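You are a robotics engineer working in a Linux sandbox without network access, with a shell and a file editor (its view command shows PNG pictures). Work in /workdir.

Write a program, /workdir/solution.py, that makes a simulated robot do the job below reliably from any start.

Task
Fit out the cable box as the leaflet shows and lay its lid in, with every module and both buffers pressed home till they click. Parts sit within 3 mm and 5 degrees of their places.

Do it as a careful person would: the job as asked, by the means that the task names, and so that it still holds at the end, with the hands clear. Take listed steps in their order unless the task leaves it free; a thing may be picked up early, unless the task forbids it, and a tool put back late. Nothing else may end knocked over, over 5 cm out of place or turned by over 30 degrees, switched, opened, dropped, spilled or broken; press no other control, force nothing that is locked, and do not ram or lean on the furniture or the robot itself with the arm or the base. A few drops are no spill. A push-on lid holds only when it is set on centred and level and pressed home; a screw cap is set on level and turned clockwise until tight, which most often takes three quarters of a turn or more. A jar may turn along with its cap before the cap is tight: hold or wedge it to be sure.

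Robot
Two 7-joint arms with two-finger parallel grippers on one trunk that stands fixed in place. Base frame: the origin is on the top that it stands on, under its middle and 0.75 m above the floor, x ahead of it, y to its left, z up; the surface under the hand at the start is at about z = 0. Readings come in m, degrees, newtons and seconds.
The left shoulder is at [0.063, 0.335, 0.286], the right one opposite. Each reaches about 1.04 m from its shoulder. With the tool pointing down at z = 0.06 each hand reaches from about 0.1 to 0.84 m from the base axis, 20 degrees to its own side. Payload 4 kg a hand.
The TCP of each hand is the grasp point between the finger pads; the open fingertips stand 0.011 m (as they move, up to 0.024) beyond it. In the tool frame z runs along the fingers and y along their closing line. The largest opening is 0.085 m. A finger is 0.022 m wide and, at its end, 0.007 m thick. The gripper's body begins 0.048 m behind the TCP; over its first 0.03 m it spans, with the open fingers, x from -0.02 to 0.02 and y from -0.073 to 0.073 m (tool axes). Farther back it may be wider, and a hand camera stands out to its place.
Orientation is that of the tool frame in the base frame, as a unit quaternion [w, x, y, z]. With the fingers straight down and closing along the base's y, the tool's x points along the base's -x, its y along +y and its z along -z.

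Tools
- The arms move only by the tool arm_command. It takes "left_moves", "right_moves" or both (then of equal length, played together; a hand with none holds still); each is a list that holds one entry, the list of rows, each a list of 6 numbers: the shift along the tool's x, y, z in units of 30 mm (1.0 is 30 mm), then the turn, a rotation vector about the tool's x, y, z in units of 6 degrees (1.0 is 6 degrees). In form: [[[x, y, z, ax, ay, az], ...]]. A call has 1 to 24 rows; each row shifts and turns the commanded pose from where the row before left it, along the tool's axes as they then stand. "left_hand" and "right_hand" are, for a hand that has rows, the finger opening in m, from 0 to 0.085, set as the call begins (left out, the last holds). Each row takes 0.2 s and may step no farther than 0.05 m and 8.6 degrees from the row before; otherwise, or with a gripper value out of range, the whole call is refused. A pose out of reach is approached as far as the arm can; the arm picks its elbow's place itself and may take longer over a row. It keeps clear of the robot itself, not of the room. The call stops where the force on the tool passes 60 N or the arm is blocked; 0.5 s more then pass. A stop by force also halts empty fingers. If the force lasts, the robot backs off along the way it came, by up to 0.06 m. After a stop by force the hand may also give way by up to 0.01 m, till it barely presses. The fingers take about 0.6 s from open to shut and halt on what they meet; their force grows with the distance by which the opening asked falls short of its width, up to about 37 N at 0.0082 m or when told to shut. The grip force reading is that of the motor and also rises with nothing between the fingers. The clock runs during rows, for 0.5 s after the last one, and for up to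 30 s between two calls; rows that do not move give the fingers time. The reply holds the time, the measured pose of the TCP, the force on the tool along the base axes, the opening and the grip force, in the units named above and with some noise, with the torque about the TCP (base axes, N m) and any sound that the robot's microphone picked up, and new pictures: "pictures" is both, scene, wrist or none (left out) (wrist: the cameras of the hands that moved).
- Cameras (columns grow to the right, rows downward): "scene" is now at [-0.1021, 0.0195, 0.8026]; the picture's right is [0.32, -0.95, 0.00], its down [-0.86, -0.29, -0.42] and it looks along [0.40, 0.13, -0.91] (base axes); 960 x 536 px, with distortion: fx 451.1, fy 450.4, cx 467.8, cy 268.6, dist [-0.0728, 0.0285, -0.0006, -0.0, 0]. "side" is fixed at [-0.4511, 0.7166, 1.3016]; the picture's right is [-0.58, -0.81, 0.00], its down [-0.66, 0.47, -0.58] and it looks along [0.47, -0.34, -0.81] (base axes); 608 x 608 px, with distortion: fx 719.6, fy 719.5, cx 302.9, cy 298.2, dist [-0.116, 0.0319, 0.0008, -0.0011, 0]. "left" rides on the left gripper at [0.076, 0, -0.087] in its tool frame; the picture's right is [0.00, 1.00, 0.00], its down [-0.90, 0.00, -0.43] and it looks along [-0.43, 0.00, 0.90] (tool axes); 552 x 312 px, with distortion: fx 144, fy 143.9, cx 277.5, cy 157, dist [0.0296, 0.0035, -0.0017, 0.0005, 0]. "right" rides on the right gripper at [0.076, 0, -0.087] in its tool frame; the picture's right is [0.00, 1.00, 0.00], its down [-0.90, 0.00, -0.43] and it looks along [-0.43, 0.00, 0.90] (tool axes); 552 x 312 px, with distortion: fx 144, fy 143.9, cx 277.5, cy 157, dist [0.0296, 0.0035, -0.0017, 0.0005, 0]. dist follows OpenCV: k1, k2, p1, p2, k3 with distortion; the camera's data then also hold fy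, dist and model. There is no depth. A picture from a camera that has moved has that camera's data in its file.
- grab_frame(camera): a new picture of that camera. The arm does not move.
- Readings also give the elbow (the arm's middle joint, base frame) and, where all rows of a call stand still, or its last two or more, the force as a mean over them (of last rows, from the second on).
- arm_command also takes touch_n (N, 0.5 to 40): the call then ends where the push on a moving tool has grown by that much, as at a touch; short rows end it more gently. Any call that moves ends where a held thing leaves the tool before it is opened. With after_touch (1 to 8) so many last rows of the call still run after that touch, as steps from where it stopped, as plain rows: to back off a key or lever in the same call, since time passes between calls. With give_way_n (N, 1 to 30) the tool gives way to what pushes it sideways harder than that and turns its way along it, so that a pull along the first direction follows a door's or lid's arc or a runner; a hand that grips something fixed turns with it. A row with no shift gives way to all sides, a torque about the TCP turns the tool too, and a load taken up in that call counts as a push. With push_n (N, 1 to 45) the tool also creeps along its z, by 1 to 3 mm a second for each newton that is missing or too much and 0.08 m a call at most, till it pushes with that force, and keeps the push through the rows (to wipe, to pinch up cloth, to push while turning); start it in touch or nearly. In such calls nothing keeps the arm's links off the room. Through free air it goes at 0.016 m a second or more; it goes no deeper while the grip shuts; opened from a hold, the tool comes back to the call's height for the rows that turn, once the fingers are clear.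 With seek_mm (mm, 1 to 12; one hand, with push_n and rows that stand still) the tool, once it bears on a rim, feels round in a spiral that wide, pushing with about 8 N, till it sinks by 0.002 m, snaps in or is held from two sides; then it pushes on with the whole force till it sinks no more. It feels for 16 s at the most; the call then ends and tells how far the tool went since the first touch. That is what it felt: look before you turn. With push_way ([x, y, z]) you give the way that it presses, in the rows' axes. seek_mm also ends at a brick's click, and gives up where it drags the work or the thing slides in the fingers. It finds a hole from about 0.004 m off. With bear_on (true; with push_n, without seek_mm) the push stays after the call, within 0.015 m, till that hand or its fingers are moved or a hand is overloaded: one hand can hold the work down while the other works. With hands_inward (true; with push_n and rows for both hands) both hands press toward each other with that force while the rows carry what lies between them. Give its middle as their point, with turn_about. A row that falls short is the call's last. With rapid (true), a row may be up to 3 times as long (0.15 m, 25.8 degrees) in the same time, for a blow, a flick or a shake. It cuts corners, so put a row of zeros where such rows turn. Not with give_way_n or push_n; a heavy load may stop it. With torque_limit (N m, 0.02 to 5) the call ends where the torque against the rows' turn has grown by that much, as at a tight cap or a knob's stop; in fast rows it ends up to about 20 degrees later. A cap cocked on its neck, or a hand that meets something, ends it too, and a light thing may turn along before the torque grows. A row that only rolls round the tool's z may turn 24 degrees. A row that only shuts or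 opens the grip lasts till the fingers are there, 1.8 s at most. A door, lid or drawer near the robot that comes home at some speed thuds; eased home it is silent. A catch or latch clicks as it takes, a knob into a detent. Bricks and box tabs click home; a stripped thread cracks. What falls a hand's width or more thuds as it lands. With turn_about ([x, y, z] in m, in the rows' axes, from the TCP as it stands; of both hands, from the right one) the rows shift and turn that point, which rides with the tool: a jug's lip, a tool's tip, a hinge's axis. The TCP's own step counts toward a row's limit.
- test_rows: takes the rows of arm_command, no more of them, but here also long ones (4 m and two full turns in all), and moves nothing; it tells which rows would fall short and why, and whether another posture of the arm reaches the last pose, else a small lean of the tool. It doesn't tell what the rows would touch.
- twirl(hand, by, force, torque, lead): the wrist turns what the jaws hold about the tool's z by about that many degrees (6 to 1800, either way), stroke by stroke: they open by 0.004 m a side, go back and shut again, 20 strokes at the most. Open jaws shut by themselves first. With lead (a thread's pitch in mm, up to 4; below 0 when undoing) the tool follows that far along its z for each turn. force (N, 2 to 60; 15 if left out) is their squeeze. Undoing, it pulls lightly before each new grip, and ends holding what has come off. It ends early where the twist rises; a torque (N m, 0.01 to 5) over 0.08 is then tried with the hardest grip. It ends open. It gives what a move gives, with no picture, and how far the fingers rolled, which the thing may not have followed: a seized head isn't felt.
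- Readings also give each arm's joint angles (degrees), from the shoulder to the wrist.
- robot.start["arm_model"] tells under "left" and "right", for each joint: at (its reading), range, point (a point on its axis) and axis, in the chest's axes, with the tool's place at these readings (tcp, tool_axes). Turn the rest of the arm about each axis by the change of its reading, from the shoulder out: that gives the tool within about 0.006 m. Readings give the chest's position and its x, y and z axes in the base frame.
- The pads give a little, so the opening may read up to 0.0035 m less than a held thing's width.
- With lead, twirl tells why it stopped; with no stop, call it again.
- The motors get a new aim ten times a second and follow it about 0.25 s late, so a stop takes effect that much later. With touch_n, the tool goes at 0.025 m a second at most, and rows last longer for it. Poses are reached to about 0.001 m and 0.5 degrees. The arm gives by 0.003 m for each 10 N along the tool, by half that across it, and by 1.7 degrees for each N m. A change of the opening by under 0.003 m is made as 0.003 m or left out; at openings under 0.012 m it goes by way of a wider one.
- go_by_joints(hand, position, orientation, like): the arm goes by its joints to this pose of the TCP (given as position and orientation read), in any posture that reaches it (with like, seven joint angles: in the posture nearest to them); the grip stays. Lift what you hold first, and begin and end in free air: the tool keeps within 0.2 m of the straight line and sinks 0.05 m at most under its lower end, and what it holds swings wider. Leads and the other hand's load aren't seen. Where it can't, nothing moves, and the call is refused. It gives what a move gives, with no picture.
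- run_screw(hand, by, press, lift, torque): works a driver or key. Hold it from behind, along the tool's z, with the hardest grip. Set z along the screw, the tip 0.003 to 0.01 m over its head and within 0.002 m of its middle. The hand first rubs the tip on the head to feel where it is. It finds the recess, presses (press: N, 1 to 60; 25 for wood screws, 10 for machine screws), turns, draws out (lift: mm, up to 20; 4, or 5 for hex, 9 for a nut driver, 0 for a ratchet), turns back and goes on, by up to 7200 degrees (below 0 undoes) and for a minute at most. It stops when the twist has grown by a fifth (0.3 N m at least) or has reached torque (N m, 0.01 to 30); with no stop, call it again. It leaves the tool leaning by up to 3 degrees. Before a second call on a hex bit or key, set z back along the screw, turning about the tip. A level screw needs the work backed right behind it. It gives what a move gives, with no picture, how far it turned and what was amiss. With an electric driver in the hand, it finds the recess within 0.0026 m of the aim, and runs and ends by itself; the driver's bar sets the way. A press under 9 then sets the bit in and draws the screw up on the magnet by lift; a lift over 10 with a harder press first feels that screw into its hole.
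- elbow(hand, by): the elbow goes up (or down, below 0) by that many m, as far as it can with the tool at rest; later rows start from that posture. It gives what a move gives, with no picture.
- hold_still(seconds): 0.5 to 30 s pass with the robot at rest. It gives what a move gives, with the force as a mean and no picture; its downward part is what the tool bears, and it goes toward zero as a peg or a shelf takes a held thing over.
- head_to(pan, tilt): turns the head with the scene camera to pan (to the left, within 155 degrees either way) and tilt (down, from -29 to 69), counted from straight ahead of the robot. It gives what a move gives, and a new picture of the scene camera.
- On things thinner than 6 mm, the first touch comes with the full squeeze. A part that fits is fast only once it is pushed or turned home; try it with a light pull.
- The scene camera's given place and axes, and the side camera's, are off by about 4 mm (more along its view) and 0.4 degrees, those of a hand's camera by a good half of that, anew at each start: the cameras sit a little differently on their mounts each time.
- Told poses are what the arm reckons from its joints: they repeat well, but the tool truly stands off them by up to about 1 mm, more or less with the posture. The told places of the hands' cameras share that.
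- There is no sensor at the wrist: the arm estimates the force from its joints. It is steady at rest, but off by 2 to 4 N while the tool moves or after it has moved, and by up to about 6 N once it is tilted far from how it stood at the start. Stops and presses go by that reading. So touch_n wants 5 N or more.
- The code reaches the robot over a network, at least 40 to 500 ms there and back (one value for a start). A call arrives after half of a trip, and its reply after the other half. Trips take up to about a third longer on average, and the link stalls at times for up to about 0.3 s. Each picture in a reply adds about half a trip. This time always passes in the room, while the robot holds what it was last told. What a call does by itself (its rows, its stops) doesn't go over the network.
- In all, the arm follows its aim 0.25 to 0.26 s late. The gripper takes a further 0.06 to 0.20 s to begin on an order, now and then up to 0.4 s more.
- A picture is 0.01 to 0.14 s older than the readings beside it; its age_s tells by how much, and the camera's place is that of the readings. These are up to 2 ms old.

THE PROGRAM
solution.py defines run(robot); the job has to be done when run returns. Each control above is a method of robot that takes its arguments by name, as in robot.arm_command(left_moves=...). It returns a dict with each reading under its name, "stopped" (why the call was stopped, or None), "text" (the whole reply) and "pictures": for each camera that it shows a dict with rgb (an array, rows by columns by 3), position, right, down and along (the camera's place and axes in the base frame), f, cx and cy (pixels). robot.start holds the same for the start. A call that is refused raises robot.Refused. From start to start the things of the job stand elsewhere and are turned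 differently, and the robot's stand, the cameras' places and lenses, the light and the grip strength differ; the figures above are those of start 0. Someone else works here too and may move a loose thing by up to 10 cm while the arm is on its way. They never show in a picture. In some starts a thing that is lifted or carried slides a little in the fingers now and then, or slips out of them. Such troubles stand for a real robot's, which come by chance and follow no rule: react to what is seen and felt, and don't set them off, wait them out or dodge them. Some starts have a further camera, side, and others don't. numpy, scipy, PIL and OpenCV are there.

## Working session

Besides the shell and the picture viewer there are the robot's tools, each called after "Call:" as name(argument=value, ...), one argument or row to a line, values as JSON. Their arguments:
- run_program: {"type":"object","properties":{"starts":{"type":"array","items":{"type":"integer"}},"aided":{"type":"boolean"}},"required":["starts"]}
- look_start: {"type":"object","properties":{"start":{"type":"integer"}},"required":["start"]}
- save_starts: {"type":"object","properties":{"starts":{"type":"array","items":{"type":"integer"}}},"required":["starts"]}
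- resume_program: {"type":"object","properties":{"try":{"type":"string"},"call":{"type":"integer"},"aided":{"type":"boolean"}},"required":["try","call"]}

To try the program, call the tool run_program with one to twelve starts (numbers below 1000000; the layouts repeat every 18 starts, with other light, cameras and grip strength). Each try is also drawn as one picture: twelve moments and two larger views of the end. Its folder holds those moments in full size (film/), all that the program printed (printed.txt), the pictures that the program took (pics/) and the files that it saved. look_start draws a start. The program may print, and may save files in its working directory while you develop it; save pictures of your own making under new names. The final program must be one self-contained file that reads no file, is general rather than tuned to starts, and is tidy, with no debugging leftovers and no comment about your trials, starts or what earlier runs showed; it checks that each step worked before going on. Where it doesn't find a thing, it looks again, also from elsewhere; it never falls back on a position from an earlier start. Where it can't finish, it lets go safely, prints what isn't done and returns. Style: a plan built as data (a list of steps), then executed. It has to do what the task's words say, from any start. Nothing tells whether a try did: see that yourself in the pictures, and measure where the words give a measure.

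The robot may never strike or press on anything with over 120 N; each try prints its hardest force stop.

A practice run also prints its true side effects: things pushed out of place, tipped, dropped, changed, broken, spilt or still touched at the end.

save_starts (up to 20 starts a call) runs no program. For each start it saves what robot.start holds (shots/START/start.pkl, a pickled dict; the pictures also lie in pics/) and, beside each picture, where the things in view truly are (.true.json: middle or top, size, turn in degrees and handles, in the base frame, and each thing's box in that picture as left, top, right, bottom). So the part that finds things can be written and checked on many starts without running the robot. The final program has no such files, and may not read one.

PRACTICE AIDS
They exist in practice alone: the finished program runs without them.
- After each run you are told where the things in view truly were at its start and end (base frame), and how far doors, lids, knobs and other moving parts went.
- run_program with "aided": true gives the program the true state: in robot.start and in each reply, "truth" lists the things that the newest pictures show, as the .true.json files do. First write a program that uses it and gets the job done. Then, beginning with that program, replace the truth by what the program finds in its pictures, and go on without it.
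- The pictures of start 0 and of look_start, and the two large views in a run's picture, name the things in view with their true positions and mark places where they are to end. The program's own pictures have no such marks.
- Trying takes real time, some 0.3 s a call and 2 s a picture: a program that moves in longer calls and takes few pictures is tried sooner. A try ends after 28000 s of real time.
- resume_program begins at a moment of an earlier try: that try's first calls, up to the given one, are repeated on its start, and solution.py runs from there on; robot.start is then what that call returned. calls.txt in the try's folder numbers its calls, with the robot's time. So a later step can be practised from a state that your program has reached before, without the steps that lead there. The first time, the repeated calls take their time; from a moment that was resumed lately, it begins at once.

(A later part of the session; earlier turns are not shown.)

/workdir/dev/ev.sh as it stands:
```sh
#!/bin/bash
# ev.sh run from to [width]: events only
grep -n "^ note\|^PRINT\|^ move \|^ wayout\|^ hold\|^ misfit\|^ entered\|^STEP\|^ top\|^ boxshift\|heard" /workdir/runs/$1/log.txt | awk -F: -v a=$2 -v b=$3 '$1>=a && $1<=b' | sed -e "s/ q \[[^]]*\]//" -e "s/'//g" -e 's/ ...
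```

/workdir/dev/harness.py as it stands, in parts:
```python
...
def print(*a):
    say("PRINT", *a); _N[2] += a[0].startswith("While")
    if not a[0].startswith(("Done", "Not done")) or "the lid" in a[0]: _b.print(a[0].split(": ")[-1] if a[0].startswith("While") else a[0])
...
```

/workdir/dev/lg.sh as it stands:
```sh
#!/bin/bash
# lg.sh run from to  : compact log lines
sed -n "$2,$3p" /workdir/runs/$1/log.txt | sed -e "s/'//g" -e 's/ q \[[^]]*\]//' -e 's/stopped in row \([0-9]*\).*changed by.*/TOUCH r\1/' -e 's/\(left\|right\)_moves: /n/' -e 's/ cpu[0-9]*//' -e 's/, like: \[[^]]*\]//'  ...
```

Call:
run_program(
  starts=[98,99,100,101,102,103,104,105,106,107,114,115],
)

```text
start 98: the program ran to its end; ended at 1215 s after 601 calls; force stops 0; side effects: none; picture: runs/040_start98/film.png
truly, at the start (base frame, m): 
truly, at the end (base frame, m): cable box middle [0.292, -0.134, 0.025], turned -89.0 degrees; cord grommet middle [0.288, 0.025, 0.039], turned -88.0 degrees; cord grommet middle [0.296, -0.292, 0.039], turned 92.0 degrees; flap frame middle [0.292, -0.133, 0.05], turned -89.0 degrees; flap lid middle [0.302, -0.132, 0.066], turned 91.0 degrees; switch module middle [0.301, -0.023, 0.021], turned 91.0 degrees; socket module middle [0.303, -0.078, 0.021], turned -88.0 degrees; socket module middle [0.304, -0.133, 0.021], turned 92.0 degrees; charger module middle [0.306, -0.188, 0.021], turned 91.0 degrees; data module middle [0.307, -0.243, 0.021], turned -88.0 degrees; lid buffer middle [0.254, -0.004, 0.048], turned -110.0 degrees; lid buffer middle [0.261, -0.264, 0.048], turned 41.0 degrees
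Done: lay the lid into the frame.

start 99: the program ran to its end; ended at 1689 s after 673 calls; force stops 0; side effects: none; picture: runs/040_start99/film.png
truly, at the start (base frame, m): cable box middle [0.152, 0.066, 0.022], turned 97.0 degrees; cord grommet middle [-0.005, 0.098, 0.008], turned 108.0 degrees; cord grommet middle [0.13, 0.448, 0.008], turned -9.0 degrees; flap frame middle [0.439, 0.27, 0.004], turned -87.0 degrees; flap lid middle [0.447, -0.102, 0.002], turned -70.0 degrees; switch module middle [0.325, -0.338, 0.009], turned 139.0 degrees; socket module middle [0.479, -0.328, 0.009], turned 72.0 degrees; socket module middle [0.224, -0.199, 0.009], turned -176.0 degrees; charger module middle [0.143, -0.244, 0.009], turned 62.0 degrees; data module middle [0.288, -0.101, 0.009], turned 146.0 degrees; lid buffer middle [0.164, 0.31, -0.001], turned -163.0 degrees; lid buffer middle [0.284, 0.376, 0.001], turned 44.0 degrees; cable box leaflet middle [0.647, 0.086, 0.125], turned -86.0 degrees; buffer holder middle [0.253, 0.365, -0.001], turned -58.0 degrees
truly, at the end (base frame, m): cable box middle [0.155, 0.043, 0.022], turned 95.0 degrees; cord grommet middle [0.14, 0.201, 0.036], turned -85.0 degrees; flap frame middle [0.154, 0.043, 0.047], turned 95.0 degrees; flap lid middle [0.144, 0.042, 0.063], turned -85.0 degrees; lid buffer middle [0.201, -0.083, 0.045], turned 21.0 degrees; lid buffer middle [0.177, 0.176, 0.045], turned -157.0 degrees
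the buffer is not where it was.
no hand can press on the frame.
Done: lay the lid into the frame.

start 100: the program ran to its end; ended at 1331 s after 558 calls; force stops 0; side effects: none; picture: runs/040_start100/film.png
truly, at the start (base frame, m): 
truly, at the end (base frame, m): cable box middle [0.265, -0.203, 0.019], turned -39.0 degrees; cord grommet middle [0.142, -0.102, 0.033], turned -39.0 degrees; flap frame middle [0.265, -0.203, 0.044], turned -39.0 degrees; flap lid middle [0.273, -0.195, 0.06], turned -39.0 degrees; switch module middle [0.187, -0.124, 0.015], turned -39.0 degrees; lid buffer middle [0.143, -0.147, 0.042], turned -59.0 degrees; lid buffer middle [0.343, -0.312, 0.042], turned 164.0 degrees
Done: lay the lid into the frame.

start 101: the program ran to its end; ended at 1336 s after 652 calls; force stops 0; side effects: none; picture: runs/040_start101/film.png
truly, at the start (base frame, m): cable box middle [0.257, -0.128, 0.02], turned -56.0 degrees; cord grommet middle [0.155, 0.372, 0.006], turned 43.0 degrees; cord grommet middle [0.094, 0.062, 0.006], turned 58.0 degrees; flap frame middle [0.291, 0.103, 0.002], turned -50.0 degrees; flap lid middle [0.522, -0.169, 0.0], turned -52.0 degrees; switch module middle [0.607, -0.387, 0.008], turned 132.0 degrees; socket module middle [0.376, -0.317, 0.008], turned -31.0 degrees; socket module middle [0.337, -0.562, 0.008], turned -8.0 degrees; charger module middle [0.203, -0.337, 0.008], turned -64.0 degrees; data module middle [0.36, -0.44, 0.008], turned 10.0 degrees; lid buffer middle [0.057, -0.185, -0.002], turned -126.0 degrees; lid buffer middle [0.041, 0.081, -0.002], turned -118.0 degrees; cable box leaflet middle [0.522, 0.126, 0.124], turned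 -49.0 degrees; buffer holder middle [0.15, 0.078, 0.009], turned -50.0 degrees
truly, at the end (base frame, m): cable box middle [0.257, -0.128, 0.02], turned -56.0 degrees; cord grommet middle [0.345, -0.26, 0.034], turned 124.0 degrees; cord grommet middle [0.169, 0.004, 0.034], turned -56.0 degrees; flap frame middle [0.258, -0.128, 0.045], turned -56.0 degrees; flap lid middle [0.267, -0.123, 0.061], turned -56.0 degrees
the right arm would fall short.
Done: lay the lid into the frame.

start 102: the program ran to its end; ended at 1986 s after 907 calls; force stops 1, the hardest at 61 N; side effects: none; picture: runs/040_start102/film.png
truly, at the start (base frame, m): cable box middle [0.3, -0.291, 0.022], turned 38.0 degrees; cord grommet middle [-0.158, 0.151, 0.008], turned 80.0 degrees; cord grommet middle [0.252, -0.101, 0.008], turned 4.0 degrees; flap frame middle [0.222, 0.09, 0.004], turned -37.0 degrees; flap lid middle [0.581, -0.171, 0.002], turned -44.0 degrees; switch module middle [0.528, -0.606, 0.01], turned 118.0 degrees; socket module middle [0.492, -0.309, 0.01], turned -143.0 degrees; socket module middle [0.427, -0.412, 0.01], turned 102.0 degrees; charger module middle [0.404, -0.53, 0.01], turned -82.0 degrees; data module middle [0.606, -0.401, 0.01], turned -26.0 degrees; lid buffer middle [-0.035, -0.069, -0.001], turned -122.0 degrees; lid buffer middle [0.079, -0.247, -0.001], turned 91.0 degrees; cable box leaflet middle [0.516, 0.119, 0.126], turned -39.0 degrees
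truly, at the end (base frame, m): cable box middle [0.272, -0.334, 0.022], turned 37.0 degrees; cord grommet middle [0.145, -0.429, 0.036], turned -143.0 degrees; flap frame middle [0.272, -0.334, 0.047], turned 37.0 degrees; flap lid middle [0.266, -0.325, 0.063], turned -143.0 degrees; lid buffer middle [0.189, -0.44, 0.046], turned 83.0 degrees
the box is not where it was.
the socket is caught on something.
the socket slipped out of the fingers.
Done: lay the lid into the frame.

start 103: the program ran to its end; ended at 1468 s after 702 calls; force stops 0; side effects: none; picture: runs/040_start103/film.png
truly, at the start (base frame, m): 
truly, at the end (base frame, m): cable box middle [0.415, -0.233, 0.027], turned -95.0 degrees; cord grommet middle [0.4, -0.391, 0.041], turned 85.0 degrees; flap frame middle [0.415, -0.233, 0.052], turned -95.0 degrees; flap lid middle [0.426, -0.235, 0.068], turned -95.0 degrees; lid buffer middle [0.368, -0.359, 0.05], turned 39.0 degrees
the switch is not where it was.
the lid slipped out of the fingers.
the lid slipped out of the fingers.
Done: lay the lid into the frame.

start 104: the program ran to its end; ended at 1441 s after 616 calls; force stops 0; side effects: none; picture: runs/040_start104/film.png
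truly, at the start (base frame, m): cable box middle [0.179, 0.135, 0.028], turned 84.0 degrees; cord grommet middle [0.286, 0.419, 0.014], turned -28.0 degrees; cord grommet middle [0.223, 0.398, 0.014], turned -83.0 degrees; flap frame middle [0.465, 0.356, 0.01], turned -96.0 degrees; flap lid middle [0.414, -0.092, 0.008], turned 92.0 degrees; switch module middle [0.255, -0.16, 0.015], turned 126.0 degrees; socket module middle [0.177, -0.103, 0.015], turned -112.0 degrees; socket module middle [0.206, -0.263, 0.015], turned 175.0 degrees; charger module middle [0.209, -0.355, 0.015], turned 155.0 degrees; data module middle [0.056, -0.146, 0.015], turned 20.0 degrees; lid buffer middle [0.301, 0.501, 0.005], turned -149.0 degrees; lid buffer middle [0.153, 0.368, 0.005], turned 85.0 degrees; cable box leaflet middle [0.624, 0.074, 0.131], turned -97.0 degrees; buffer holder middle [0.338, 0.37, 0.005], turned -97.0 degrees
truly, at the end (base frame, m): cable box middle [0.179, 0.135, 0.028], turned 84.0 degrees; cord grommet middle [0.195, 0.293, 0.042], turned 84.0 degrees; cord grommet middle [0.162, -0.023, 0.042], turned -96.0 degrees; flap frame middle [0.179, 0.135, 0.053], turned 84.0 degrees; flap lid middle [0.168, 0.136, 0.069], turned 84.0 degrees; switch module middle [0.156, 0.027, 0.023], turned 84.0 degrees; data module middle [0.178, 0.245, 0.024], turned -96.0 degrees; lid buffer middle [0.227, 0.261, 0.051], turned -75.0 degrees
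the fingers did not close on the buffer as they should.
Done: lay the lid into the frame.

start 105: the program ran to its end; ended at 1264 s after 580 calls; force stops 0; side effects: none; picture: runs/040_start105/film.png
truly, at the start (base frame, m): cable box middle [0.293, -0.203, 0.025], turned -43.0 degrees; cord grommet middle [-0.096, -0.014, 0.011], turned 27.0 degrees; cord grommet middle [0.065, -0.122, 0.011], turned 123.0 degrees; flap frame middle [0.256, 0.064, 0.007], turned -44.0 degrees; flap lid middle [0.569, -0.216, 0.005], turned -39.0 degrees; switch module middle [0.436, -0.487, 0.013], turned 136.0 degrees; socket module middle [0.491, -0.555, 0.013], turned -151.0 degrees; socket module middle [0.246, -0.399, 0.013], turned 155.0 degrees; charger module middle [0.47, -0.409, 0.013], turned 173.0 degrees; data module middle [0.568, -0.472, 0.013], turned 91.0 degrees; lid buffer middle [0.235, -0.295, 0.003], turned 40.0 degrees; lid buffer middle [0.022, -0.233, 0.003], turned -27.0 degrees; cable box leaflet middle [0.537, 0.059, 0.129], turned -44.0 degrees
truly, at the end (base frame, m): cable box middle [0.292, -0.204, 0.025], turned -43.0 degrees; cord grommet middle [0.408, -0.312, 0.039], turned -43.0 degrees; flap frame middle [0.292, -0.205, 0.05], turned -43.0 degrees; flap lid middle [0.299, -0.198, 0.066], turned -43.0 degrees; lid buffer middle [0.364, -0.319, 0.048], turned 67.0 degrees
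Done: lay the lid into the frame.

start 106: the program ran to its end; ended at 1113 s after 504 calls; force stops 0; side effects: none; picture: runs/040_start106/film.png
truly, at the start (base frame, m): 
truly, at the end (base frame, m): cable box middle [0.288, 0.027, 0.028], turned -100.0 degrees; cord grommet middle [0.315, 0.183, 0.042], turned 81.0 degrees; flap frame middle [0.288, 0.028, 0.053], turned -100.0 degrees; flap lid middle [0.298, 0.027, 0.069], turned -100.0 degrees; switch module middle [0.318, 0.134, 0.024], turned -100.0 degrees; socket module middle [0.3, 0.025, 0.024], turned 80.0 degrees; socket module middle [0.309, 0.079, 0.024], turned 80.0 degrees; lid buffer middle [0.275, 0.162, 0.051], turned -28.0 degrees
Done: lay the lid into the frame.

start 107: the program ran to its end; ended at 1526 s after 591 calls; force stops 0; side effects: none; picture: runs/040_start107/film.png
truly, at the start (base frame, m): cable box middle [0.243, -0.163, 0.024], turned -38.0 degrees; cord grommet middle [0.19, -0.261, 0.01], turned 39.0 degrees; cord grommet middle [-0.12, -0.139, 0.01], turned -17.0 degrees; flap frame middle [0.202, 0.115, 0.006], turned -43.0 degrees; flap lid middle [0.532, -0.153, 0.004], turned -44.0 degrees; switch module middle [0.434, -0.534, 0.012], turned -27.0 degrees; socket module middle [0.517, -0.438, 0.012], turned 53.0 degrees; socket module middle [0.458, -0.237, 0.012], turned 144.0 degrees; charger module middle [0.427, -0.394, 0.012], turned -118.0 degrees; data module middle [0.618, -0.401, 0.012], turned -54.0 degrees; lid buffer middle [0.236, -0.309, 0.001], turned -178.0 degrees; lid buffer middle [0.097, -0.268, 0.001], turned -170.0 degrees; cable box leaflet middle [0.486, 0.122, 0.127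], turned -40.0 degrees
truly, at the end (base frame, m): cable box middle [0.242, -0.16, 0.024], turned -38.0 degrees; cord grommet middle [0.117, -0.062, 0.038], turned -38.0 degrees; cord grommet middle [0.366, -0.258, 0.038], turned 142.0 degrees; flap frame middle [0.242, -0.16, 0.049], turned -38.0 degrees; flap lid middle [0.249, -0.153, 0.065], turned -38.0 degrees; data module middle [0.335, -0.219, 0.02], turned -39.0 degrees; lid buffer middle [0.323, -0.268, 0.047], turned -1.0 degrees; lid buffer middle [0.118, -0.107, 0.047], turned -21.0 degrees
Done: lay the lid into the frame.

start 114: the program ran to its end; ended at 1506 s after 624 calls; force stops 0; side effects: none; picture: runs/040_start114/film.png
truly, at the start (base frame, m): cable box middle [0.249, -0.17, 0.02], turned -42.0 degrees; cord grommet middle [-0.193, 0.083, 0.006], turned 141.0 degrees; cord grommet middle [-0.092, -0.244, 0.006], turned -44.0 degrees; flap frame middle [0.206, 0.084, 0.002], turned -41.0 degrees; flap lid middle [0.453, -0.18, 0.0], turned -43.0 degrees; switch module middle [0.555, -0.484, 0.008], turned 50.0 degrees; socket module middle [0.224, -0.36, 0.008], turned -97.0 degrees; socket module middle [0.312, -0.441, 0.008], turned 91.0 degrees; charger module middle [0.45, -0.365, 0.008], turned 162.0 degrees; data module middle [0.472, -0.537, 0.008], turned 54.0 degrees; lid buffer middle [-0.017, -0.097, -0.003], turned 38.0 degrees; lid buffer middle [0.075, -0.223, -0.003], turned -172.0 degrees; cable box leaflet middle [0.496, 0.086, 0.123], turned -42.0 degrees
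truly, at the end (base frame, m): cable box middle [0.247, -0.176, 0.02], turned -43.0 degrees; cord grommet middle [0.362, -0.285, 0.034], turned 136.0 degrees; flap frame middle [0.247, -0.176, 0.045], turned -44.0 degrees; flap lid middle [0.254, -0.169, 0.061], turned -44.0 degrees; switch module middle [0.175, -0.091, 0.016], turned 136.0 degrees; socket module middle [0.215, -0.129, 0.016], turned -43.0 degrees; socket module middle [0.255, -0.167, 0.016], turned 137.0 degrees; charger module middle [0.295, -0.205, 0.016], turned 136.0 degrees; data module middle [0.335, -0.243, 0.016], turned -44.0 degrees; lid buffer middle [0.317, -0.291, 0.043], turned 87.0 degrees; lid buffer middle [0.128, -0.112, 0.043], turned 10.0 degrees
the switch slipped out of the fingers.
Done: lay the lid into the frame.

start 115: the program ran to its end; ended at 1956 s after 703 calls; force stops 0; side effects: none; picture: runs/040_start115/film.png
truly, at the start (base frame, m): cable box middle [0.239, -0.14, 0.027], turned -47.0 degrees; cord grommet middle [0.147, 0.342, 0.013], turned -137.0 degrees; cord grommet middle [-0.013, 0.15, 0.013], turned -166.0 degrees; flap frame middle [0.204, 0.136, 0.009], turned -45.0 degrees; flap lid middle [0.472, -0.154, 0.007], turned -53.0 degrees; switch module middle [0.444, -0.443, 0.015], turned -37.0 degrees; socket module middle [0.31, -0.354, 0.015], turned -148.0 degrees; socket module middle [0.415, -0.344, 0.015], turned -173.0 degrees; charger module middle [0.329, -0.504, 0.015], turned -20.0 degrees; data module middle [0.166, -0.277, 0.015], turned 81.0 degrees; lid buffer middle [0.088, 0.018, 0.004], turned -10.0 degrees; lid buffer middle [0.139, -0.196, 0.004], turned 70.0 degrees; cable box leaflet middle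 [0.506, 0.106, 0.131], turned -47.0 degrees; buffer holder middle [0.096, 0.082, 0.004], turned -47.0 degrees
truly, at the end (base frame, m): cable box middle [0.239, -0.14, 0.027], turned -47.0 degrees; cord grommet middle [0.346, -0.257, 0.041], turned -47.0 degrees; flap frame middle [0.239, -0.14, 0.052], turned -47.0 degrees; flap lid middle [0.247, -0.134, 0.068], turned -47.0 degrees; lid buffer middle [0.125, -0.068, 0.05], turned -32.0 degrees; lid buffer middle [0.301, -0.259, 0.05], turned 63.0 degrees
the fingers did not come down on the table.
the buffer slipped out of the fingers.
the buffer slipped out of the fingers.
Done: lay the lid into the frame.
```

```bash
cd /workdir/dev; cp -r ../src src040; grep -n "^STEP\|^PRINT While\|boxshift" ../runs/040_start102/log.txt | cut -c1-130 | head -20; grep -n "note box" ../runs/040_start102/log.txt | awk '{k=int($4*0+substr($4,2)/3)" "int($5/3); if (k!=p) print; p=k}' | cut -c1-100 | head -20
```

```text
110: boxshift None 8.5s
111:STEP click the switch into bay 1 call 65
146:PRINT While trying to click the switch into bay 1: the box is not where it was.
356: boxshift None 6.8s
357:STEP click a socket into bay 2 call 238
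484:PRINT While trying to click a socket into bay 2: the socket is caught on something.
511: boxshift None 6.8s
512:STEP click a socket into bay 3 call 357
539:PRINT While trying to click a socket into bay 3: the socket slipped out of the fingers.
654:STEP click the charger into bay 4 call 459
711:STEP click the data module into bay 5 call 496
761:STEP slide a grommet into the left notch call 526
822:STEP slide a grommet into the right notch call 564
895:STEP set the frame on the box call 614
959:STEP click a buffer into the left hole call 652
1130:STEP click a buffer into the right hole call 780
1222:STEP lay the lid into the frame call 846
58: note box (301.2 -290.3 -10.8 | yaw 37.6 tilt 0.0) sup 0.77 shown 1574 score 0.57 ok
176: note box (274.0 -337.0 -6.7 | yaw 37.3 tilt 0.0) sup 0.90 shown 2564 score 0.67 ok
491: note box (271.9 -333.5 -6.7 | yaw 36.7 tilt 0.0) sup 0.80 shown 886 score 0.00 ok
```

```bash
cd /workdir/dev && n=$(grep -n "^STEP lay" ../runs/040_start99/log.txt | cut -d: -f1); ./ev.sh 040_start99 $n 9999 125
```

```text
948:STEP lay the lid into the frame call 628
955: note lid (446.8 -101.9 -7.4 -250.1 0.0) sup 0.76 n526 score 0.57 ok
956: move lid left SEAT take 0.7 (446.8 -101.9 25.2 -250.1 0.0) op27 give 0.9 (144.4 42.6 86.2 -264.6 0.0) op27 0.3s
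965: note lid (447.0 -101.5 -7.4 -250.1 0.0) sup 0.88 n141 ok
980: note lid (143.3 42.6 123.0 -264.6 0.4) sup 0.94 n200 ok
981: hold [-0.1  0.6 -0.1] [-0.1  0.2 -0. ]
982: note frame (154.3 43.4 35.6 -264.7 0.0) sup 0.82 n57 ok
990: note lid (145.3 42.7 64.2 -264.6 0.3) sup 0.93 n180 ok
991: hold [ 0.5  0.2 -0.1] [-0.6  0.4  0. ]
992: note frame (154.3 43.2 35.6 -264.8 0.0) sup 0.86 n190 ok
997: entered True [0.2 0.3 0.2]
1001: misfit lid aside 0.4 high 0.2 askew 0.4
1008: note lid (144.4 41.3 53.6 -265.0 0.0) sup 0.90 n335 score 0.71 ok
1009: misfit lid aside 1.0 high -0.0 askew 0.2
1010:PRINT  no hand can press on the frame.
1017: note lid (144.2 42.7 53.6 -264.8 0.0) sup 0.93 n360 score 0.75 ok
1018: misfit lid aside 0.3 high -0.0 askew 0.1
1019:PRINT Done: lay the lid into the frame.
```

```bash
cd /workdir/dev && ./lg.sh 040_start102 378 511 135 | grep -v "^c[0-9]* t[0-9]* go_\|pictures"
```

```text
c253 t674 arm {n12, touch_n: 6} (424.4 -402.5 42.2 -258.2 29.9) F [1.0, -1.3, 1.4] w65.5
c254 t676 arm {n2, touch_n: 6} (424.6 -403.2 36.3 -257.6 30.4) F [1.4, -0.9, 1.4] w65.5
c255 t677 arm {n1, left_hand: 0.0} (424.8 -403.4 36.7 -257.7 30.4) F [0.8, -0.7, 3.5] w45.2
c256 t679 arm {n2, touch_n: 12} (424.8 -401.5 41.4 -258.2 29.9) F [0.8, -2.1, 0.6] w45.2
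c257 t680 arm {n3, touch_n: 12} (423.9 -397.3 53.0 -258.2 30.1) F [1.2, -2.3, 0.7] w45.2
c258 t682 arm {n4} (417.2 -373.6 94.8 -258.2 29.5) F [0.1, -1.8, -0.2] w45.2
note socket (246.9 -342.3 75.2 37.3 0.1) sup 0.79 shown 40 score 0.00 ok
hold [0.1 0.3 0.1] [-0.  -0.   0.1]
note box (274.4 -336.4 -6.7 37.3 0.0) sup 0.78 shown 155 score 0.00 ok
c263 t692 arm {n12, touch_n: 6} (229.6 -355.1 66.5 37.3 30.1) F [0.0, -0.5, 0.8] w45.2
note socket (223.2 -360.2 23.4 37.3 0.1) sup 0.60 shown 40 score 0.00 ok
hold [0.  0.  0.1] [-0. -0. -0.]
note box (274.2 -336.1 -6.7 37.3 0.0) sup 0.82 shown 317 score 0.00 ok
c265 t694 arm {n1, touch_n: 6} (230.1 -355.0 66.8 37.3 30.1) F [0.0, -0.5, 0.9] w45.2
c266 t696 arm {n3, touch_n: 6} (229.3 -354.5 62.5 37.3 29.5) F [1.0, -1.7, 1.0] w45.2
c267 t698 arm {n16, touch_n: 6} (229.7 -355.3 55.8 37.3 29.7) F [0.2, -2.4, 0.7] w45.2  TOUCH r9
c268 t700 arm {n12, touch_n: 6} (229.7 -355.0 55.7 37.3 29.8) F [-0.2, -2.9, 0.4] w44.8  TOUCH r6
c269 t705 arm {n23, touch_n: 25} (229.8 -355.2 50.4 37.2 29.9) F [-0.4, -1.2, 0.6] w44.8  TOUCH r19
c270 t709 arm {n23, touch_n: 40} (230.0 -355.3 48.9 37.1 29.9) F [-0.6, -1.4, -1.0] w44.8  TOUCH r15
entered True [-0.4 -0.4  4.2]
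c271 t710 arm {n1, left_hand: 0.057} (230.0 -355.4 49.0 37.1 29.5) F [-0.1, -1.1, -0.1] w57.6
c272 t711 arm {n3} (230.0 -354.8 66.5 37.1 29.5) F [1.3, -1.1, 0.3] w57.6
c273 t713 arm {n5} (253.6 -336.8 117.9 37.1 30.0) F [1.5, -0.7, 2.2] w57.6
misfit socket aside 0.6 high 4.2 askew 0.3
note box (274.2 -336.2 -6.7 37.3 0.0) sup 0.80 shown 219 score 0.00 ok
misfit socket aside 0.0 high -0.0 askew 0.0
c275 t716 arm {n1, left_hand: 0.0} (253.4 -337.0 117.5 37.1 30.0) F [1.5, -0.6, 2.2] w0.0
c278 t722 arm {n14, touch_n: 6} (229.5 -355.2 66.5 37.7 15.0) F [1.8, -2.5, -0.1] w0.0
c279 t724 arm {n17, touch_n: 6} (229.5 -355.2 64.7 37.7 14.9) F [1.4, -1.9, 1.1] w0.0  TOUCH r5
c280 t725 arm {n16, touch_n: 6} (229.6 -355.2 64.7 37.7 14.9) F [1.4, -1.8, 0.7] w0.0  TOUCH r5
c281 t726 arm {n1} (229.6 -355.2 64.6 37.7 14.9) F [0.2, 2.2, 7.9] w0.0
c282 t727 arm {n1} (229.6 -355.2 64.5 37.6 14.9) F [0.3, 3.9, 13.9] w0.0
c283 t728 arm {n1} (229.5 -355.0 64.5 37.6 15.1) F [1.2, 0.6, 15.9] w0.0
c284 t729 arm {n1} (229.6 -355.0 64.5 37.6 15.1) F [0.4, 3.2, 21.4] w0.0
c285 t730 arm {n1} (229.7 -354.9 64.4 37.7 15.5) F [0.8, 2.4, 23.2] w0.0
c286 t731 arm {n1} (229.9 -354.8 64.2 37.7 15.6) F [1.0, 2.5, 25.5] w0.0
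c287 t732 arm {n1} (230.2 -354.7 63.9 37.7 15.7) F [0.6, 1.1, 26.7] w0.0
c288 t733 arm {n1} (230.2 -354.7 63.9 37.7 15.7) F [1.6, 0.0, 27.8] w0.0
c289 t734 arm {n1} (230.2 -354.6 63.8 37.7 15.6) F [1.1, 1.2, 30.5] w0.0
c290 t735 arm {n1} (230.2 -354.6 63.8 37.8 15.8) F [1.8, 0.6, 31.2] w0.0
c291 t736 arm {n1} (231.0 -354.4 62.4 37.9 15.8) F [1.1, 0.3, 32.4] w0.0
c292 t737 arm {n1} (230.9 -354.4 62.4 37.8 15.9) F [1.2, -0.4, 33.3] w0.0
c293 t738 arm {n1} (230.9 -354.3 62.3 37.8 15.9) F [1.8, -0.7, 35.1] w0.0
c294 t739 arm {n1} (230.9 -354.3 62.3 37.8 15.9) F [1.5, 0.7, 37.9] w0.0
c295 t740 arm {n1} (230.9 -354.3 62.3 37.8 15.9) F [1.2, 1.4, 39.3] w0.0
c296 t741 arm {n1} (230.8 -354.2 62.2 37.7 16.0) F [1.2, 0.1, 40.6] w0.0
c297 t743 arm {n1} (230.8 -353.9 62.7 37.8 15.9) F [0.5, -0.2, 2.3] w0.0  stopped in row 1 (left hand): the arm was blocked; the comman
c298 t746 arm {n23, touch_n: 12} (230.8 -353.5 62.7 37.7 15.9) F [0.1, -1.2, 1.7] w0.0  TOUCH r14
c299 t747 arm {n2} (231.2 -354.3 70.7 37.8 16.1) F [0.3, -2.4, 0.3] w0.0
c300 t750 arm {n6} (229.5 -354.3 130.9 37.4 15.2) F [0.8, -0.6, 0.7] w0.0
top socket 2.2
misfit socket aside 0.0 high 2.2 askew 0.0
c301 t751 arm {n1, left_hand: 0.0} (229.4 -354.4 131.0 37.4 15.2) F [0.9, -0.7, 0.5] w0.0
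c304 t756 arm {n14, touch_n: 6} (229.5 -355.1 67.1 37.4 15.2) F [0.6, -1.8, 0.9] w0.0
c305 t758 arm {n17, touch_n: 6} (229.4 -354.6 62.9 37.4 15.1) F [0.1, -0.2, 1.6] w0.0  TOUCH r7
c306 t759 arm {n14, touch_n: 6} (229.5 -354.5 62.9 37.4 15.1) F [0.4, -0.2, 1.4] w0.0  TOUCH r4
c307 t760 arm {n1} (229.6 -354.7 62.8 37.4 15.2) F [-0.3, 3.2, 8.0] w0.0
c308 t761 arm {n1} (229.5 -354.6 62.7 37.3 15.2) F [-0.4, 5.5, 14.1] w0.0
c309 t762 arm {n1} (229.5 -354.6 62.7 37.4 15.3) F [-0.6, 5.4, 18.1] w0.0
c310 t763 arm {n1} (229.5 -354.5 62.7 37.4 15.4) F [-0.9, 4.1, 20.9] w0.0
c311 t764 arm {n1} (229.4 -354.4 62.7 37.4 15.4) F [-0.6, 4.0, 23.2] w0.0
c312 t765 arm {n1} (229.4 -354.3 62.6 37.4 15.5) F [-0.2, 4.9, 26.5] w0.0
c313 t766 arm {n1} (229.4 -354.2 62.6 37.4 15.6) F [-0.3, 3.4, 28.3] w0.0
c314 t767 arm {n1} (229.4 -354.1 62.6 37.5 15.8) F [0.1, 1.1, 28.4] w0.0
c315 t768 arm {n1} (229.4 -354.1 62.6 37.4 15.8) F [-0.2, 2.6, 31.3] w0.0
c316 t769 arm {n1} (229.3 -354.1 62.5 37.4 15.7) F [0.2, 2.0, 31.9] w0.0
c317 t770 arm {n1} (229.3 -354.1 62.5 37.4 15.7) F [-0.4, 3.3, 34.6] w0.0
c318 t771 arm {n1} (229.3 -354.3 62.5 37.4 15.8) F [-0.5, 1.6, 35.2] w0.0
c319 t772 arm {n1} (229.3 -354.2 62.4 37.5 16.0) F [0.3, 1.2, 36.7] w0.0
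c320 t773 arm {n1} (229.3 -354.1 62.3 37.5 16.0) F [0.1, 1.9, 38.2] w0.0
c321 t775 arm {n1} (229.4 -353.8 62.8 37.5 16.0) F [0.5, -0.7, -0.1] w0.0  stopped in row 1 (left hand): the arm was blocked; the comma
c322 t778 arm {n23, touch_n: 12} (229.5 -353.7 62.9 37.5 16.0) F [-0.4, 0.3, 1.6] w0.0  TOUCH r13
c323 t779 arm {n2} (229.6 -353.9 72.7 37.5 16.1) F [0.2, -0.9, -0.5] w0.0
c324 t781 arm {n6} (229.6 -354.7 133.6 37.1 14.8) F [1.2, -1.2, 0.8] w0.0
top socket 2.4
misfit socket aside 0.0 high 2.4 askew 0.0
move socket left via (345.8 -127.2 -6.7 -225.0 0.0) take 0.6 (226.2 -357.8 44.8 37.3 15.0) op57 give 0.3 (343.2 -124.5 34.3 -225.0 15.0
c325 t785 arm {n1, left_hand: 0.057} (229.6 -354.8 133.7 37.2 14.8) F [1.4, -1.2, 0.7] w56.8
note socket (222.8 -359.7 3.7 37.3 0.0) sup 0.84 shown 38 score 0.00 ok
c329 t788 arm {n1} (225.7 -357.0 126.6 37.6 15.3) F [1.2, -0.8, 0.1] w56.8
c330 t791 arm {n12, touch_n: 6} (225.5 -357.1 67.1 37.6 14.9) F [0.7, -0.2, 0.1] w56.8
c331 t794 arm {n8, touch_n: 6} (225.7 -357.1 45.3 37.1 14.8) F [1.1, -1.4, 0.6] w56.8
c332 t796 arm {n1, left_hand: 0.0} (226.9 -358.4 46.0 37.2 14.9) F [3.2, -4.7, 2.0] w45.2
c333 t798 arm {n5, touch_n: 12} (224.1 -352.5 46.3 35.9 14.3) F [1.3, -0.8, 0.0] w45.2  TOUCH r5
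c334 t799 arm {n2, touch_n: 6} (224.8 -355.2 46.2 36.6 14.2) F [2.0, -6.3, -3.4] w45.2  TOUCH r2
c335 t800 arm {n1, touch_n: 6} (224.8 -355.2 46.2 36.6 14.3) F [-1.3, 2.7, 0.5] w45.2
c336 t801 arm {n1, left_hand: 0.057} (224.9 -355.2 46.3 36.6 14.4) F [0.5, -1.5, 1.1] w57.6
c337 t803 arm {n4} (226.3 -355.5 66.8 37.4 15.2) F [-1.5, 0.0, 1.6] w57.6
c338 t805 arm {n6} (226.7 -357.5 126.6 37.4 15.3) F [-0.6, -0.5, -0.6] w57.6
PRINT While trying to click a socket into bay 2: the socket is caught on something.
note box (271.9 -333.5 -6.7 36.7 0.0) sup 0.80 shown 886 score 0.00 ok
note socket (219.7 -356.8 4.3 -143.0 4.0) sup 0.74 shown 162 score 0.59 ok
misfit socket aside 0.2 high 3.0 askew 4.0
c343 t815 arm {n1, left_hand: 0.0} (309.7 -318.5 54.4 -270.0 0.3) F [0.0, -1.7, -0.2] w0.0
c346 t822 arm {n14, touch_n: 6} (218.6 -349.7 67.9 -233.1 13.2) F [0.1, -0.7, 0.4] w0.0
c347 t824 arm {n17, touch_n: 6} (218.5 -349.5 63.5 -233.1 13.2) F [0.3, -0.1, 2.4] w0.0  TOUCH r7
c348 t826 arm {n14, touch_n: 6} (218.6 -349.5 63.6 -232.7 13.2) F [0.3, 0.3, 1.4] w0.0  TOUCH r4
c349 t827 arm {n1} (218.6 -349.6 63.4 -232.7 13.4) F [-0.2, 3.7, 8.6] w0.0
c350 t828 arm {n1} (218.6 -349.5 63.4 -232.8 13.6) F [-0.8, 4.1, 14.4] w0.0
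c351 t829 arm {n1} (218.6 -349.4 63.3 -232.8 13.7) F [-0.1, 4.8, 17.9] w0.0
c352 t830 arm {n1} (218.2 -348.6 61.9 -232.9 13.8) F [-1.6, 5.9, 20.9] w0.0
c353 t831 arm {n1} (217.6 -348.1 61.0 -232.9 13.8) F [-1.2, 6.7, 23.3] w0.0 [heard: snap]
c354 t832 arm {n5} (219.1 -348.8 63.5 -232.7 13.4) F [1.9, -0.8, 0.3] w0.0
c355 t836 arm {n23, touch_n: 12} (218.9 -348.7 61.4 -232.7 13.2) F [0.7, 0.0, 2.2] w0.0  TOUCH r16
c356 t838 arm {n3} (218.9 -348.6 74.5 -232.7 13.4) F [-0.3, -0.7, 0.4] w0.0
c357 t840 arm {n5} (219.0 -350.0 133.8 -232.7 13.4) F [0.8, -0.4, -0.8] w0.0
top socket 1.1
PRINT Done: click a socket into bay 2.
boxshift None 6.8s
```

```bash
cd /workdir/dev && grep -n -B3 -A3 "pokes(" ../src/25_shapes.py | cut -c1-170; for r in ../runs/03[4-7]_* ../runs/040_*; do grep -H "^ top \(sw\|so\|ch\|da\|bu\)" $r/log.txt | sed 's/.*runs.//; s/.log.txt//' | tr '\n' ';'; done; echo; grep -c "touch_n': 40" ../runs/040_*/log.txt | sed 's/.*start//; s/.log.txt//' | tr '\n' ' '
```

```text
21-    return loop([(left, front, z * MM), (right, front, z * MM), (right, back, z * MM), (left, back, z * MM)])
22-
23-
24:def spokes(count):
25-    return spins(np.array([0, 0, 1]), np.arange(count) * 2 * np.pi / count)[:, :, 0]
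26-
27-
28-def ring(radius, z, x=0, y=0):
29-    return [((spoke * radius + (x, y, z)) * MM, np.cross((0, 0, 1), spoke), (0, 0, 0))
30:            for spoke in spokes(max(8, round(2 * np.pi * radius * MM / EDGE_STEP)))]
31-
32-
33-def barrel(radius, z):
34-    walls = [line((spoke * radius + (0, 0, z[0])) * MM, (spoke * radius + (0, 0, z[1])) * MM, spoke)
35:             for spoke in spokes(24)]
36-    return sum(walls, ring(radius, z[0]) + ring(radius, z[1]))
37-
38-
--
91-            for rank, (past, beside) in enumerate(holds, cost) for lean in leans for flip in (0, 180)]
92-
93-
94:def pokes(point, closing=ALONG_Y, width=0):
95-    """Poses of the fingertips just over a point on a part's top, from which to press on it."""
96-    return pinches(point, closing, width, [(-8, 0)], range(-30, 31, 15), (0,))
97-
--
151-    grasps = [grasp for y, cost in ((61.2, 0), (-61.4, 4))
152-              for grasp in pinches((0, y, 18), ALONG_Y, 17.5, [(14, 0), (8, 0)], range(-45, 46, 15), cost=cost)]
153-    return Shape(solids, rims(solids) + ring(3, 5.7, -130, -35) + ring(3, 5.7, 130, -35), grasps, [UPRIGHT], 1,
154:                 pokes((0, 71, 22)))
155-
156-
157-def lid_shape():
158-    solids = block(159, 50.5, (0, 3)) + block(35, 3, (3, 18))
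159-    grasps = pinches((0, 0, 12), ALONG_Y, 6.5, [(7, 0), (3.5, 0), (1, 0), (-1, 0)], range(-45, 46, 15))
160:    return Shape(solids, rims(solids), grasps, [UPRIGHT], 2, pokes((0, 0, 18)))
161-
162-
163-def module_shape(span):
--
167-              + pinches((0, 0, 5), ALONG_Y, 36.6, [(4, 0)], range(135, 226, 15))
168-              + pinches((0, 0, 5), ALONG_X, 40.6, [(4, 0)], range(135, 226, 15))
169-              + pinches((0, 0, 16.5), ALONG_Z, 33, [(-8, 0)], cost=3))
170:    presses = pokes((0, 0, 33), ALONG_X, span) + pokes((0, 0, 33)) * (not span)
171-    return Shape(solids, rims(solids), grasps, ANY_FACE, 2, presses)
172-
173-
--
179-              + pinches((0, 13, 15), ALONG_X, 12, [(7, 0), (1, 0)], range(45, 136, 15), cost=2)
180-              + pinches((0, 0, 15), ALONG_Y, 38, [(4.5, 0)], spares=(9,), cost=4, light=True)
181-              + pinches((0, 0, 15), ALONG_Z, 29.7, [(4.5, 0), (1.5, 0), (-1, 0), (-4.5, 0)], spares=(9,), light=True))
182:    return Shape(solids, rims(solids), grasps, ANY_FACE, 2, pokes((0, 0, 30), ALONG_X))
183-
184-
185-def grommet_contrasts():
186-    """Pairs of a paler and a darker point: on the ring of each face, and across the groove in the foot."""
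187:    rings = [[(x, 9.3 * y, 16.3 + 9.3 * z), (x, 9.3 * y, 13.3 + 9.3 * z)] for x in (-5.8, 5.8) for y, z, _ in spokes(24)]
188-    groove = [[(x, y, 0), (0, y, 0)] for x in (-3.8, 3.8) for y in range(-12, 13, 3)]
189-    return np.array(rings + groove) * MM
190-
--
200-        for closing in (turn(x=skew), turn(x=-skew)):
201-            grasps += pinches((0, 0, middle), closing, width, [(4.5, 0), (3, 6), (3, -6)], range(45, 136, 15), cost=4)
202-    return Shape(joined(drum(*size) for size in BUFFER_DRUMS), sum((barrel(*size) for size in BUFFER_DRUMS), []),
203:                 grasps, [turn(y=90), OVERTURNED], 24, pokes((0, 0, 18)))
204-
205-
206-def holder_shape():
036_start81: top buffer -3.4;036_start81: top buffer -3.3;036_start84: top buffer -4.8;037_start86: top socket 0.5;037_start88: top switch 0.1;037_start88: top socket -0.3;037_start89: top socket 0.4;037_start89: top socket 0.2;037_start89: top charger -0.1;037_start89: top data module 0.3;037_start97: top socket 0.3;037_start97: top charger 0.3;037_start97: top data module 0.1;040_start101: top buffer -1.4;040_start101: top buffer -0.5;040_start102: top switch 2.2;040_start102: top switch 2.1;040_start102: top socket 2.2;040_start102: top socket 2.4;040_start102: top socket 1.1;040_start102: top socket 0.9;040_start102: top buffer -3.4;040_start102: top buffer -3.1;040_start102: top buffer -0.8;040_start99: top buffer -0.5;040_start99: top buffer -0.8;
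100:5 101:2 102:6 103:1 104:5 105:5 106:1 107:5 114:6 115:0 98:5 99:5 
```

```bash
cd /workdir/dev && cat > clicks.py <<'E'
import glob,re,sys
for f in sorted(glob.glob('/workdir/runs/0*/log.txt')):
    r=f.split('/')[-2]
    if r<sys.argv[1]: continue
    step=None
    for i,l in enumerate(open(f)):
        if l.startswith('STEP'): step,heard,tops,i0,ent=l[5:].split(' call')[0],[],[],i+1,''
        heard+=re.findall(r"heard: ([a-z, ]+)",l)
        if l.startswith(' top'): tops.append(l.split()[-1])
        if l.startswith(' entered'): ent=l.strip()
        if l.startswith('PRINT Done: click') and not any('snap' in h or 'click' in h for h in heard): print(r,i0,i+1,step,heard,tops,ent)
E
python clicks.py 022
```

```text
Traceback (most recent call last):
  File "/workdir/dev/clicks.py", line 8, in <module>
    heard+=re.findall(r"heard: ([a-z, ]+)",l)
    ^^^^^
NameError: name 'heard' is not defined
```

```bash
cd /workdir/dev && sed -i 's/    step=None/    step,heard,tops=None,[],[]/' clicks.py; python clicks.py 022
```

```text
040_start102 111 355 click the switch into bay 1 [] ['2.2', '2.1'] entered True [-0.2  0.1  3.6]
040_start102 959 1129 click a buffer into the left hole [] ['-3.4', '-3.1'] entered True [-0.7 -0.   1.3]
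```

```bash
cd /workdir/dev; f() { ./lg.sh 040_start102 $1 $2 150 | grep -v "^c[0-9]* t[0-9]* go_\|pictures\|^note\|^hold" | awk '/arm \{n1\} /{k++; if (k%4 && !/stopped/) next} {print}' | sed 's/ t[0-9]* arm//; s/touch_n: /t/; s/stopped in row 1//'; }; f 268 355; echo; f 1020 1129
```

```text
c173 {n1, t6} (182.8 -391.1 64.9 37.1 15.0) F [0.1, -3.2, 0.4] w44.8
c174 {n3, t6} (181.8 -391.7 60.6 37.7 15.1) F [0.5, -1.4, -0.4] w44.8
c175 {n16, t6} (182.6 -391.4 53.2 37.7 15.2) F [1.1, -2.5, 1.5] w44.8  TOUCH r8
c176 {n11, t6} (182.6 -391.5 53.2 37.7 15.1) F [1.0, -2.5, 1.0] w44.8  TOUCH r4
c177 {n23, t25} (182.4 -391.6 46.9 37.7 15.2) F [1.8, -3.0, 1.2] w44.8  TOUCH r21
c178 {n23, t40} (182.4 -391.4 46.6 37.5 15.1) F [1.9, -2.4, 1.0] w44.8  TOUCH r16
entered True [-0.2  0.1  3.6]
c179 {n1, left_hand: 0.057} (181.6 -391.9 46.2 37.5 15.1) F [1.3, -2.3, 0.5] w57.6
c180 {n4} (181.9 -392.2 65.0 37.5 15.1) F [0.5, -1.9, 1.5] w57.6
c181 {n5} (183.1 -392.4 124.8 37.5 15.1) F [-0.2, -2.0, 1.6] w57.6
misfit switch aside 0.2 high 3.6 askew 0.2
misfit switch aside 0.3 high 4.3 askew 0.3
c187 {n1, right_hand: 0.022} (-31.6 -239.9 1277.2 -135.1 28.2) F [2.4, -2.5, -1.2] w22.0
c196 {n14, t6} (189.4 -405.6 67.1 -232.5 30.2) F [0.7, -1.6, 0.4] w22.0
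c197 {n17, t6} (190.0 -406.3 64.6 -232.5 30.1) F [2.0, -0.6, 2.5] w22.0  TOUCH r4
c198 {n16, t6} (189.9 -406.2 64.6 -232.5 30.1) F [1.6, -0.5, 2.4] w22.0  TOUCH r3
c202 {n1} (190.4 -407.2 62.7 -232.7 30.5) F [3.0, -2.0, 34.2] w22.0
c206 {n1} (190.5 -407.4 62.4 -232.6 30.9) F [0.6, -3.8, 53.2] w22.4
c208 {n1} (190.2 -407.6 62.6 -232.7 31.2) F [1.6, -1.9, 3.5] w22.0   (right hand): the force on the tool passed its limit at 
c209 {n23, t12} (190.2 -407.6 62.7 -232.6 31.1) F [1.5, -2.1, 1.6] w22.0  TOUCH r8
c210 {n2} (190.3 -407.5 71.7 -232.7 31.1) F [2.6, 1.2, -0.5] w22.0
c211 {n5} (208.2 -430.4 124.1 -232.6 30.3) F [1.9, 1.7, -1.9] w22.0
top switch 2.2
misfit switch aside 0.3 high 2.8 askew 3.1
c216 {n1, right_hand: 0.022} (179.6 -414.6 84.9 -270.0 45.0) F [3.0, 1.2, 0.9] w22.0
c219 {n14, t6} (189.6 -408.0 63.5 -233.2 33.0) F [2.4, -0.7, 2.8] w22.0
c220 {n17, t6} (190.0 -408.4 62.7 -233.3 32.8) F [2.2, 0.0, 3.9] w22.0  TOUCH r4
c221 {n17, t6} (190.0 -408.4 62.7 -233.3 32.8) F [1.0, -0.6, 2.1] w22.0  TOUCH r3
c223 {n1} (190.0 -408.4 62.4 -233.4 33.3) F [1.8, -1.5, 29.0] w22.0
c227 {n1} (190.1 -408.7 62.0 -233.3 33.6) F [1.7, -1.3, 46.7] w22.0
c231 {n5} (190.0 -407.3 62.4 -233.1 33.3) F [0.2, -0.9, 2.3] w22.0
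c232 {n23, t12} (190.2 -407.4 62.4 -233.1 33.2) F [1.6, -1.2, 2.0] w22.0  TOUCH r8
c233 {n2} (190.2 -407.6 69.3 -233.1 33.2) F [1.0, -0.3, -1.6] w22.0
c234 {n6} (209.8 -435.4 120.6 -233.4 32.8) F [2.9, 0.0, -1.2] w22.0
top switch 2.1
misfit switch aside 0.3 high 2.6 askew 2.7
PRINT Done: click the switch into bay 1.



c706 {n13, t6} (190.9 -423.5 77.7 -98.7 30.0) F [1.0, -2.0, 1.6] w11.6
c708 {n1, t6} (191.2 -423.4 77.9 -98.6 30.0) F [0.9, -2.1, 1.7] w11.6
c709 {n2, t6} (187.8 -420.2 77.1 -99.1 29.8) F [1.4, -2.1, -0.1] w11.6
c710 {n8, t6} (188.4 -419.6 71.6 -98.6 30.0) F [1.1, -1.9, 1.8] w11.6  TOUCH r8
c711 {n5, t6} (188.3 -419.3 71.5 -98.6 30.3) F [0.8, -1.8, 1.6] w11.6  TOUCH r5
c713 {n2, t6} (191.0 -423.9 74.3 -98.9 30.1) F [-0.4, -1.2, 0.0] w11.6
c714 {n1, t6} (190.6 -423.9 74.1 -98.4 29.8) F [0.5, -1.7, 0.6] w11.6
c715 {n10, t6} (190.4 -424.1 67.1 -98.4 30.0) F [0.4, -2.0, 1.2] w12.3  TOUCH r10
c716 {n5, t6} (190.6 -424.1 67.1 -98.4 30.0) F [1.4, -2.1, 0.5] w12.3  TOUCH r5
c717 {n23, t25} (190.5 -423.6 67.0 -98.6 30.3) F [2.5, -1.0, 1.4] w12.3  TOUCH r17
c718 {n23, t40} (190.5 -423.7 66.9 -98.7 30.7) F [2.2, 0.0, 2.8] w12.3  TOUCH r17
entered True [-0.7 -0.   1.3]
c719 {n1, left_hand: 0.02} (190.4 -423.9 65.6 -98.7 29.9) F [0.2, -2.1, 1.1] w19.9
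c720 {n3} (190.6 -423.3 78.6 -98.6 30.0) F [0.4, -2.0, 1.0] w19.9
c721 {n5} (195.8 -394.2 130.2 -98.0 29.8) F [2.0, -1.6, -0.7] w19.9
misfit buffer aside 0.7 high 1.3 askew 0.7
misfit buffer aside 1.0 high 0.4 askew 5.6
c728 {n1, left_hand: 0.0} (188.7 -390.4 78.1 -270.0 20.1) F [1.6, -1.4, 1.4] w0.0
c731 {n14, t6} (190.1 -429.0 83.6 79.7 20.4) F [0.5, -0.8, 0.1] w0.0
c732 {n17, t6} (190.4 -429.7 78.2 79.7 20.4) F [0.6, -1.2, 1.5] w0.0  TOUCH r8
c733 {n14, t6} (190.5 -429.8 78.2 79.7 20.4) F [0.9, -1.4, 1.2] w0.0  TOUCH r5
c736 {n1} (190.6 -430.0 77.9 79.8 21.2) F [-0.2, 5.0, 16.3] w0.0
c740 {n1} (190.1 -428.6 77.2 79.8 22.2) F [0.0, 2.0, 25.7] w0.0
c744 {n1} (190.3 -428.0 76.6 80.1 22.9) F [0.3, -0.1, 30.0] w0.0
c746 {n1} (189.8 -427.8 77.5 80.0 23.0) F [1.1, -0.7, 1.9] w0.0   (left hand): the arm was blocked; the commanded pose is no
c747 {n23, t12} (190.1 -427.6 77.4 80.0 22.9) F [0.8, 0.3, 2.1] w0.0  TOUCH r14
c748 {n3} (190.2 -427.9 90.2 80.0 23.0) F [0.4, -1.2, -0.4] w0.0
c749 {n6} (190.3 -429.0 150.7 80.1 20.7) F [0.3, -2.1, -1.1] w0.0
top buffer -3.4
misfit buffer aside 0.8 high 0.9 askew 3.3
c754 {n1, left_hand: 0.0} (214.4 -332.7 104.5 -210.3 0.0) F [0.7, -2.9, 0.4] w0.0
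c757 {n14, t6} (191.0 -432.3 84.6 87.1 16.3) F [1.2, -0.9, -0.1] w0.0
c758 {n17, t6} (191.0 -432.7 78.6 87.1 16.3) F [1.0, -1.0, 1.0] w0.0  TOUCH r8
c759 {n13, t6} (191.1 -432.7 78.5 87.1 16.3) F [1.2, -1.0, 0.9] w0.0  TOUCH r5
c761 {n1} (191.3 -432.7 78.2 87.0 16.8) F [-0.1, 4.2, 12.0] w0.0
c765 {n1} (191.5 -431.9 77.9 87.0 17.6) F [0.6, 3.3, 23.6] w0.0
c769 {n1} (191.5 -430.7 77.4 87.0 18.2) F [1.2, 2.1, 30.1] w0.0
c773 {n1} (192.1 -429.4 77.7 87.0 18.7) F [1.3, 0.0, 3.3] w0.0   (left hand): the arm was blocked; the commanded pose is now
c774 {n23, t12} (192.0 -429.5 77.6 86.9 18.7) F [1.4, 0.5, 2.2] w0.0  TOUCH r15
c775 {n3} (191.2 -430.0 92.1 86.9 18.7) F [1.3, -0.7, 0.6] w0.0
c776 {n5} (191.3 -431.3 151.4 87.2 16.7) F [1.1, -3.0, 0.4] w0.0
top buffer -3.1
misfit buffer aside 1.2 high 0.7 askew 4.2
PRINT Done: click a buffer into the left hole.
```

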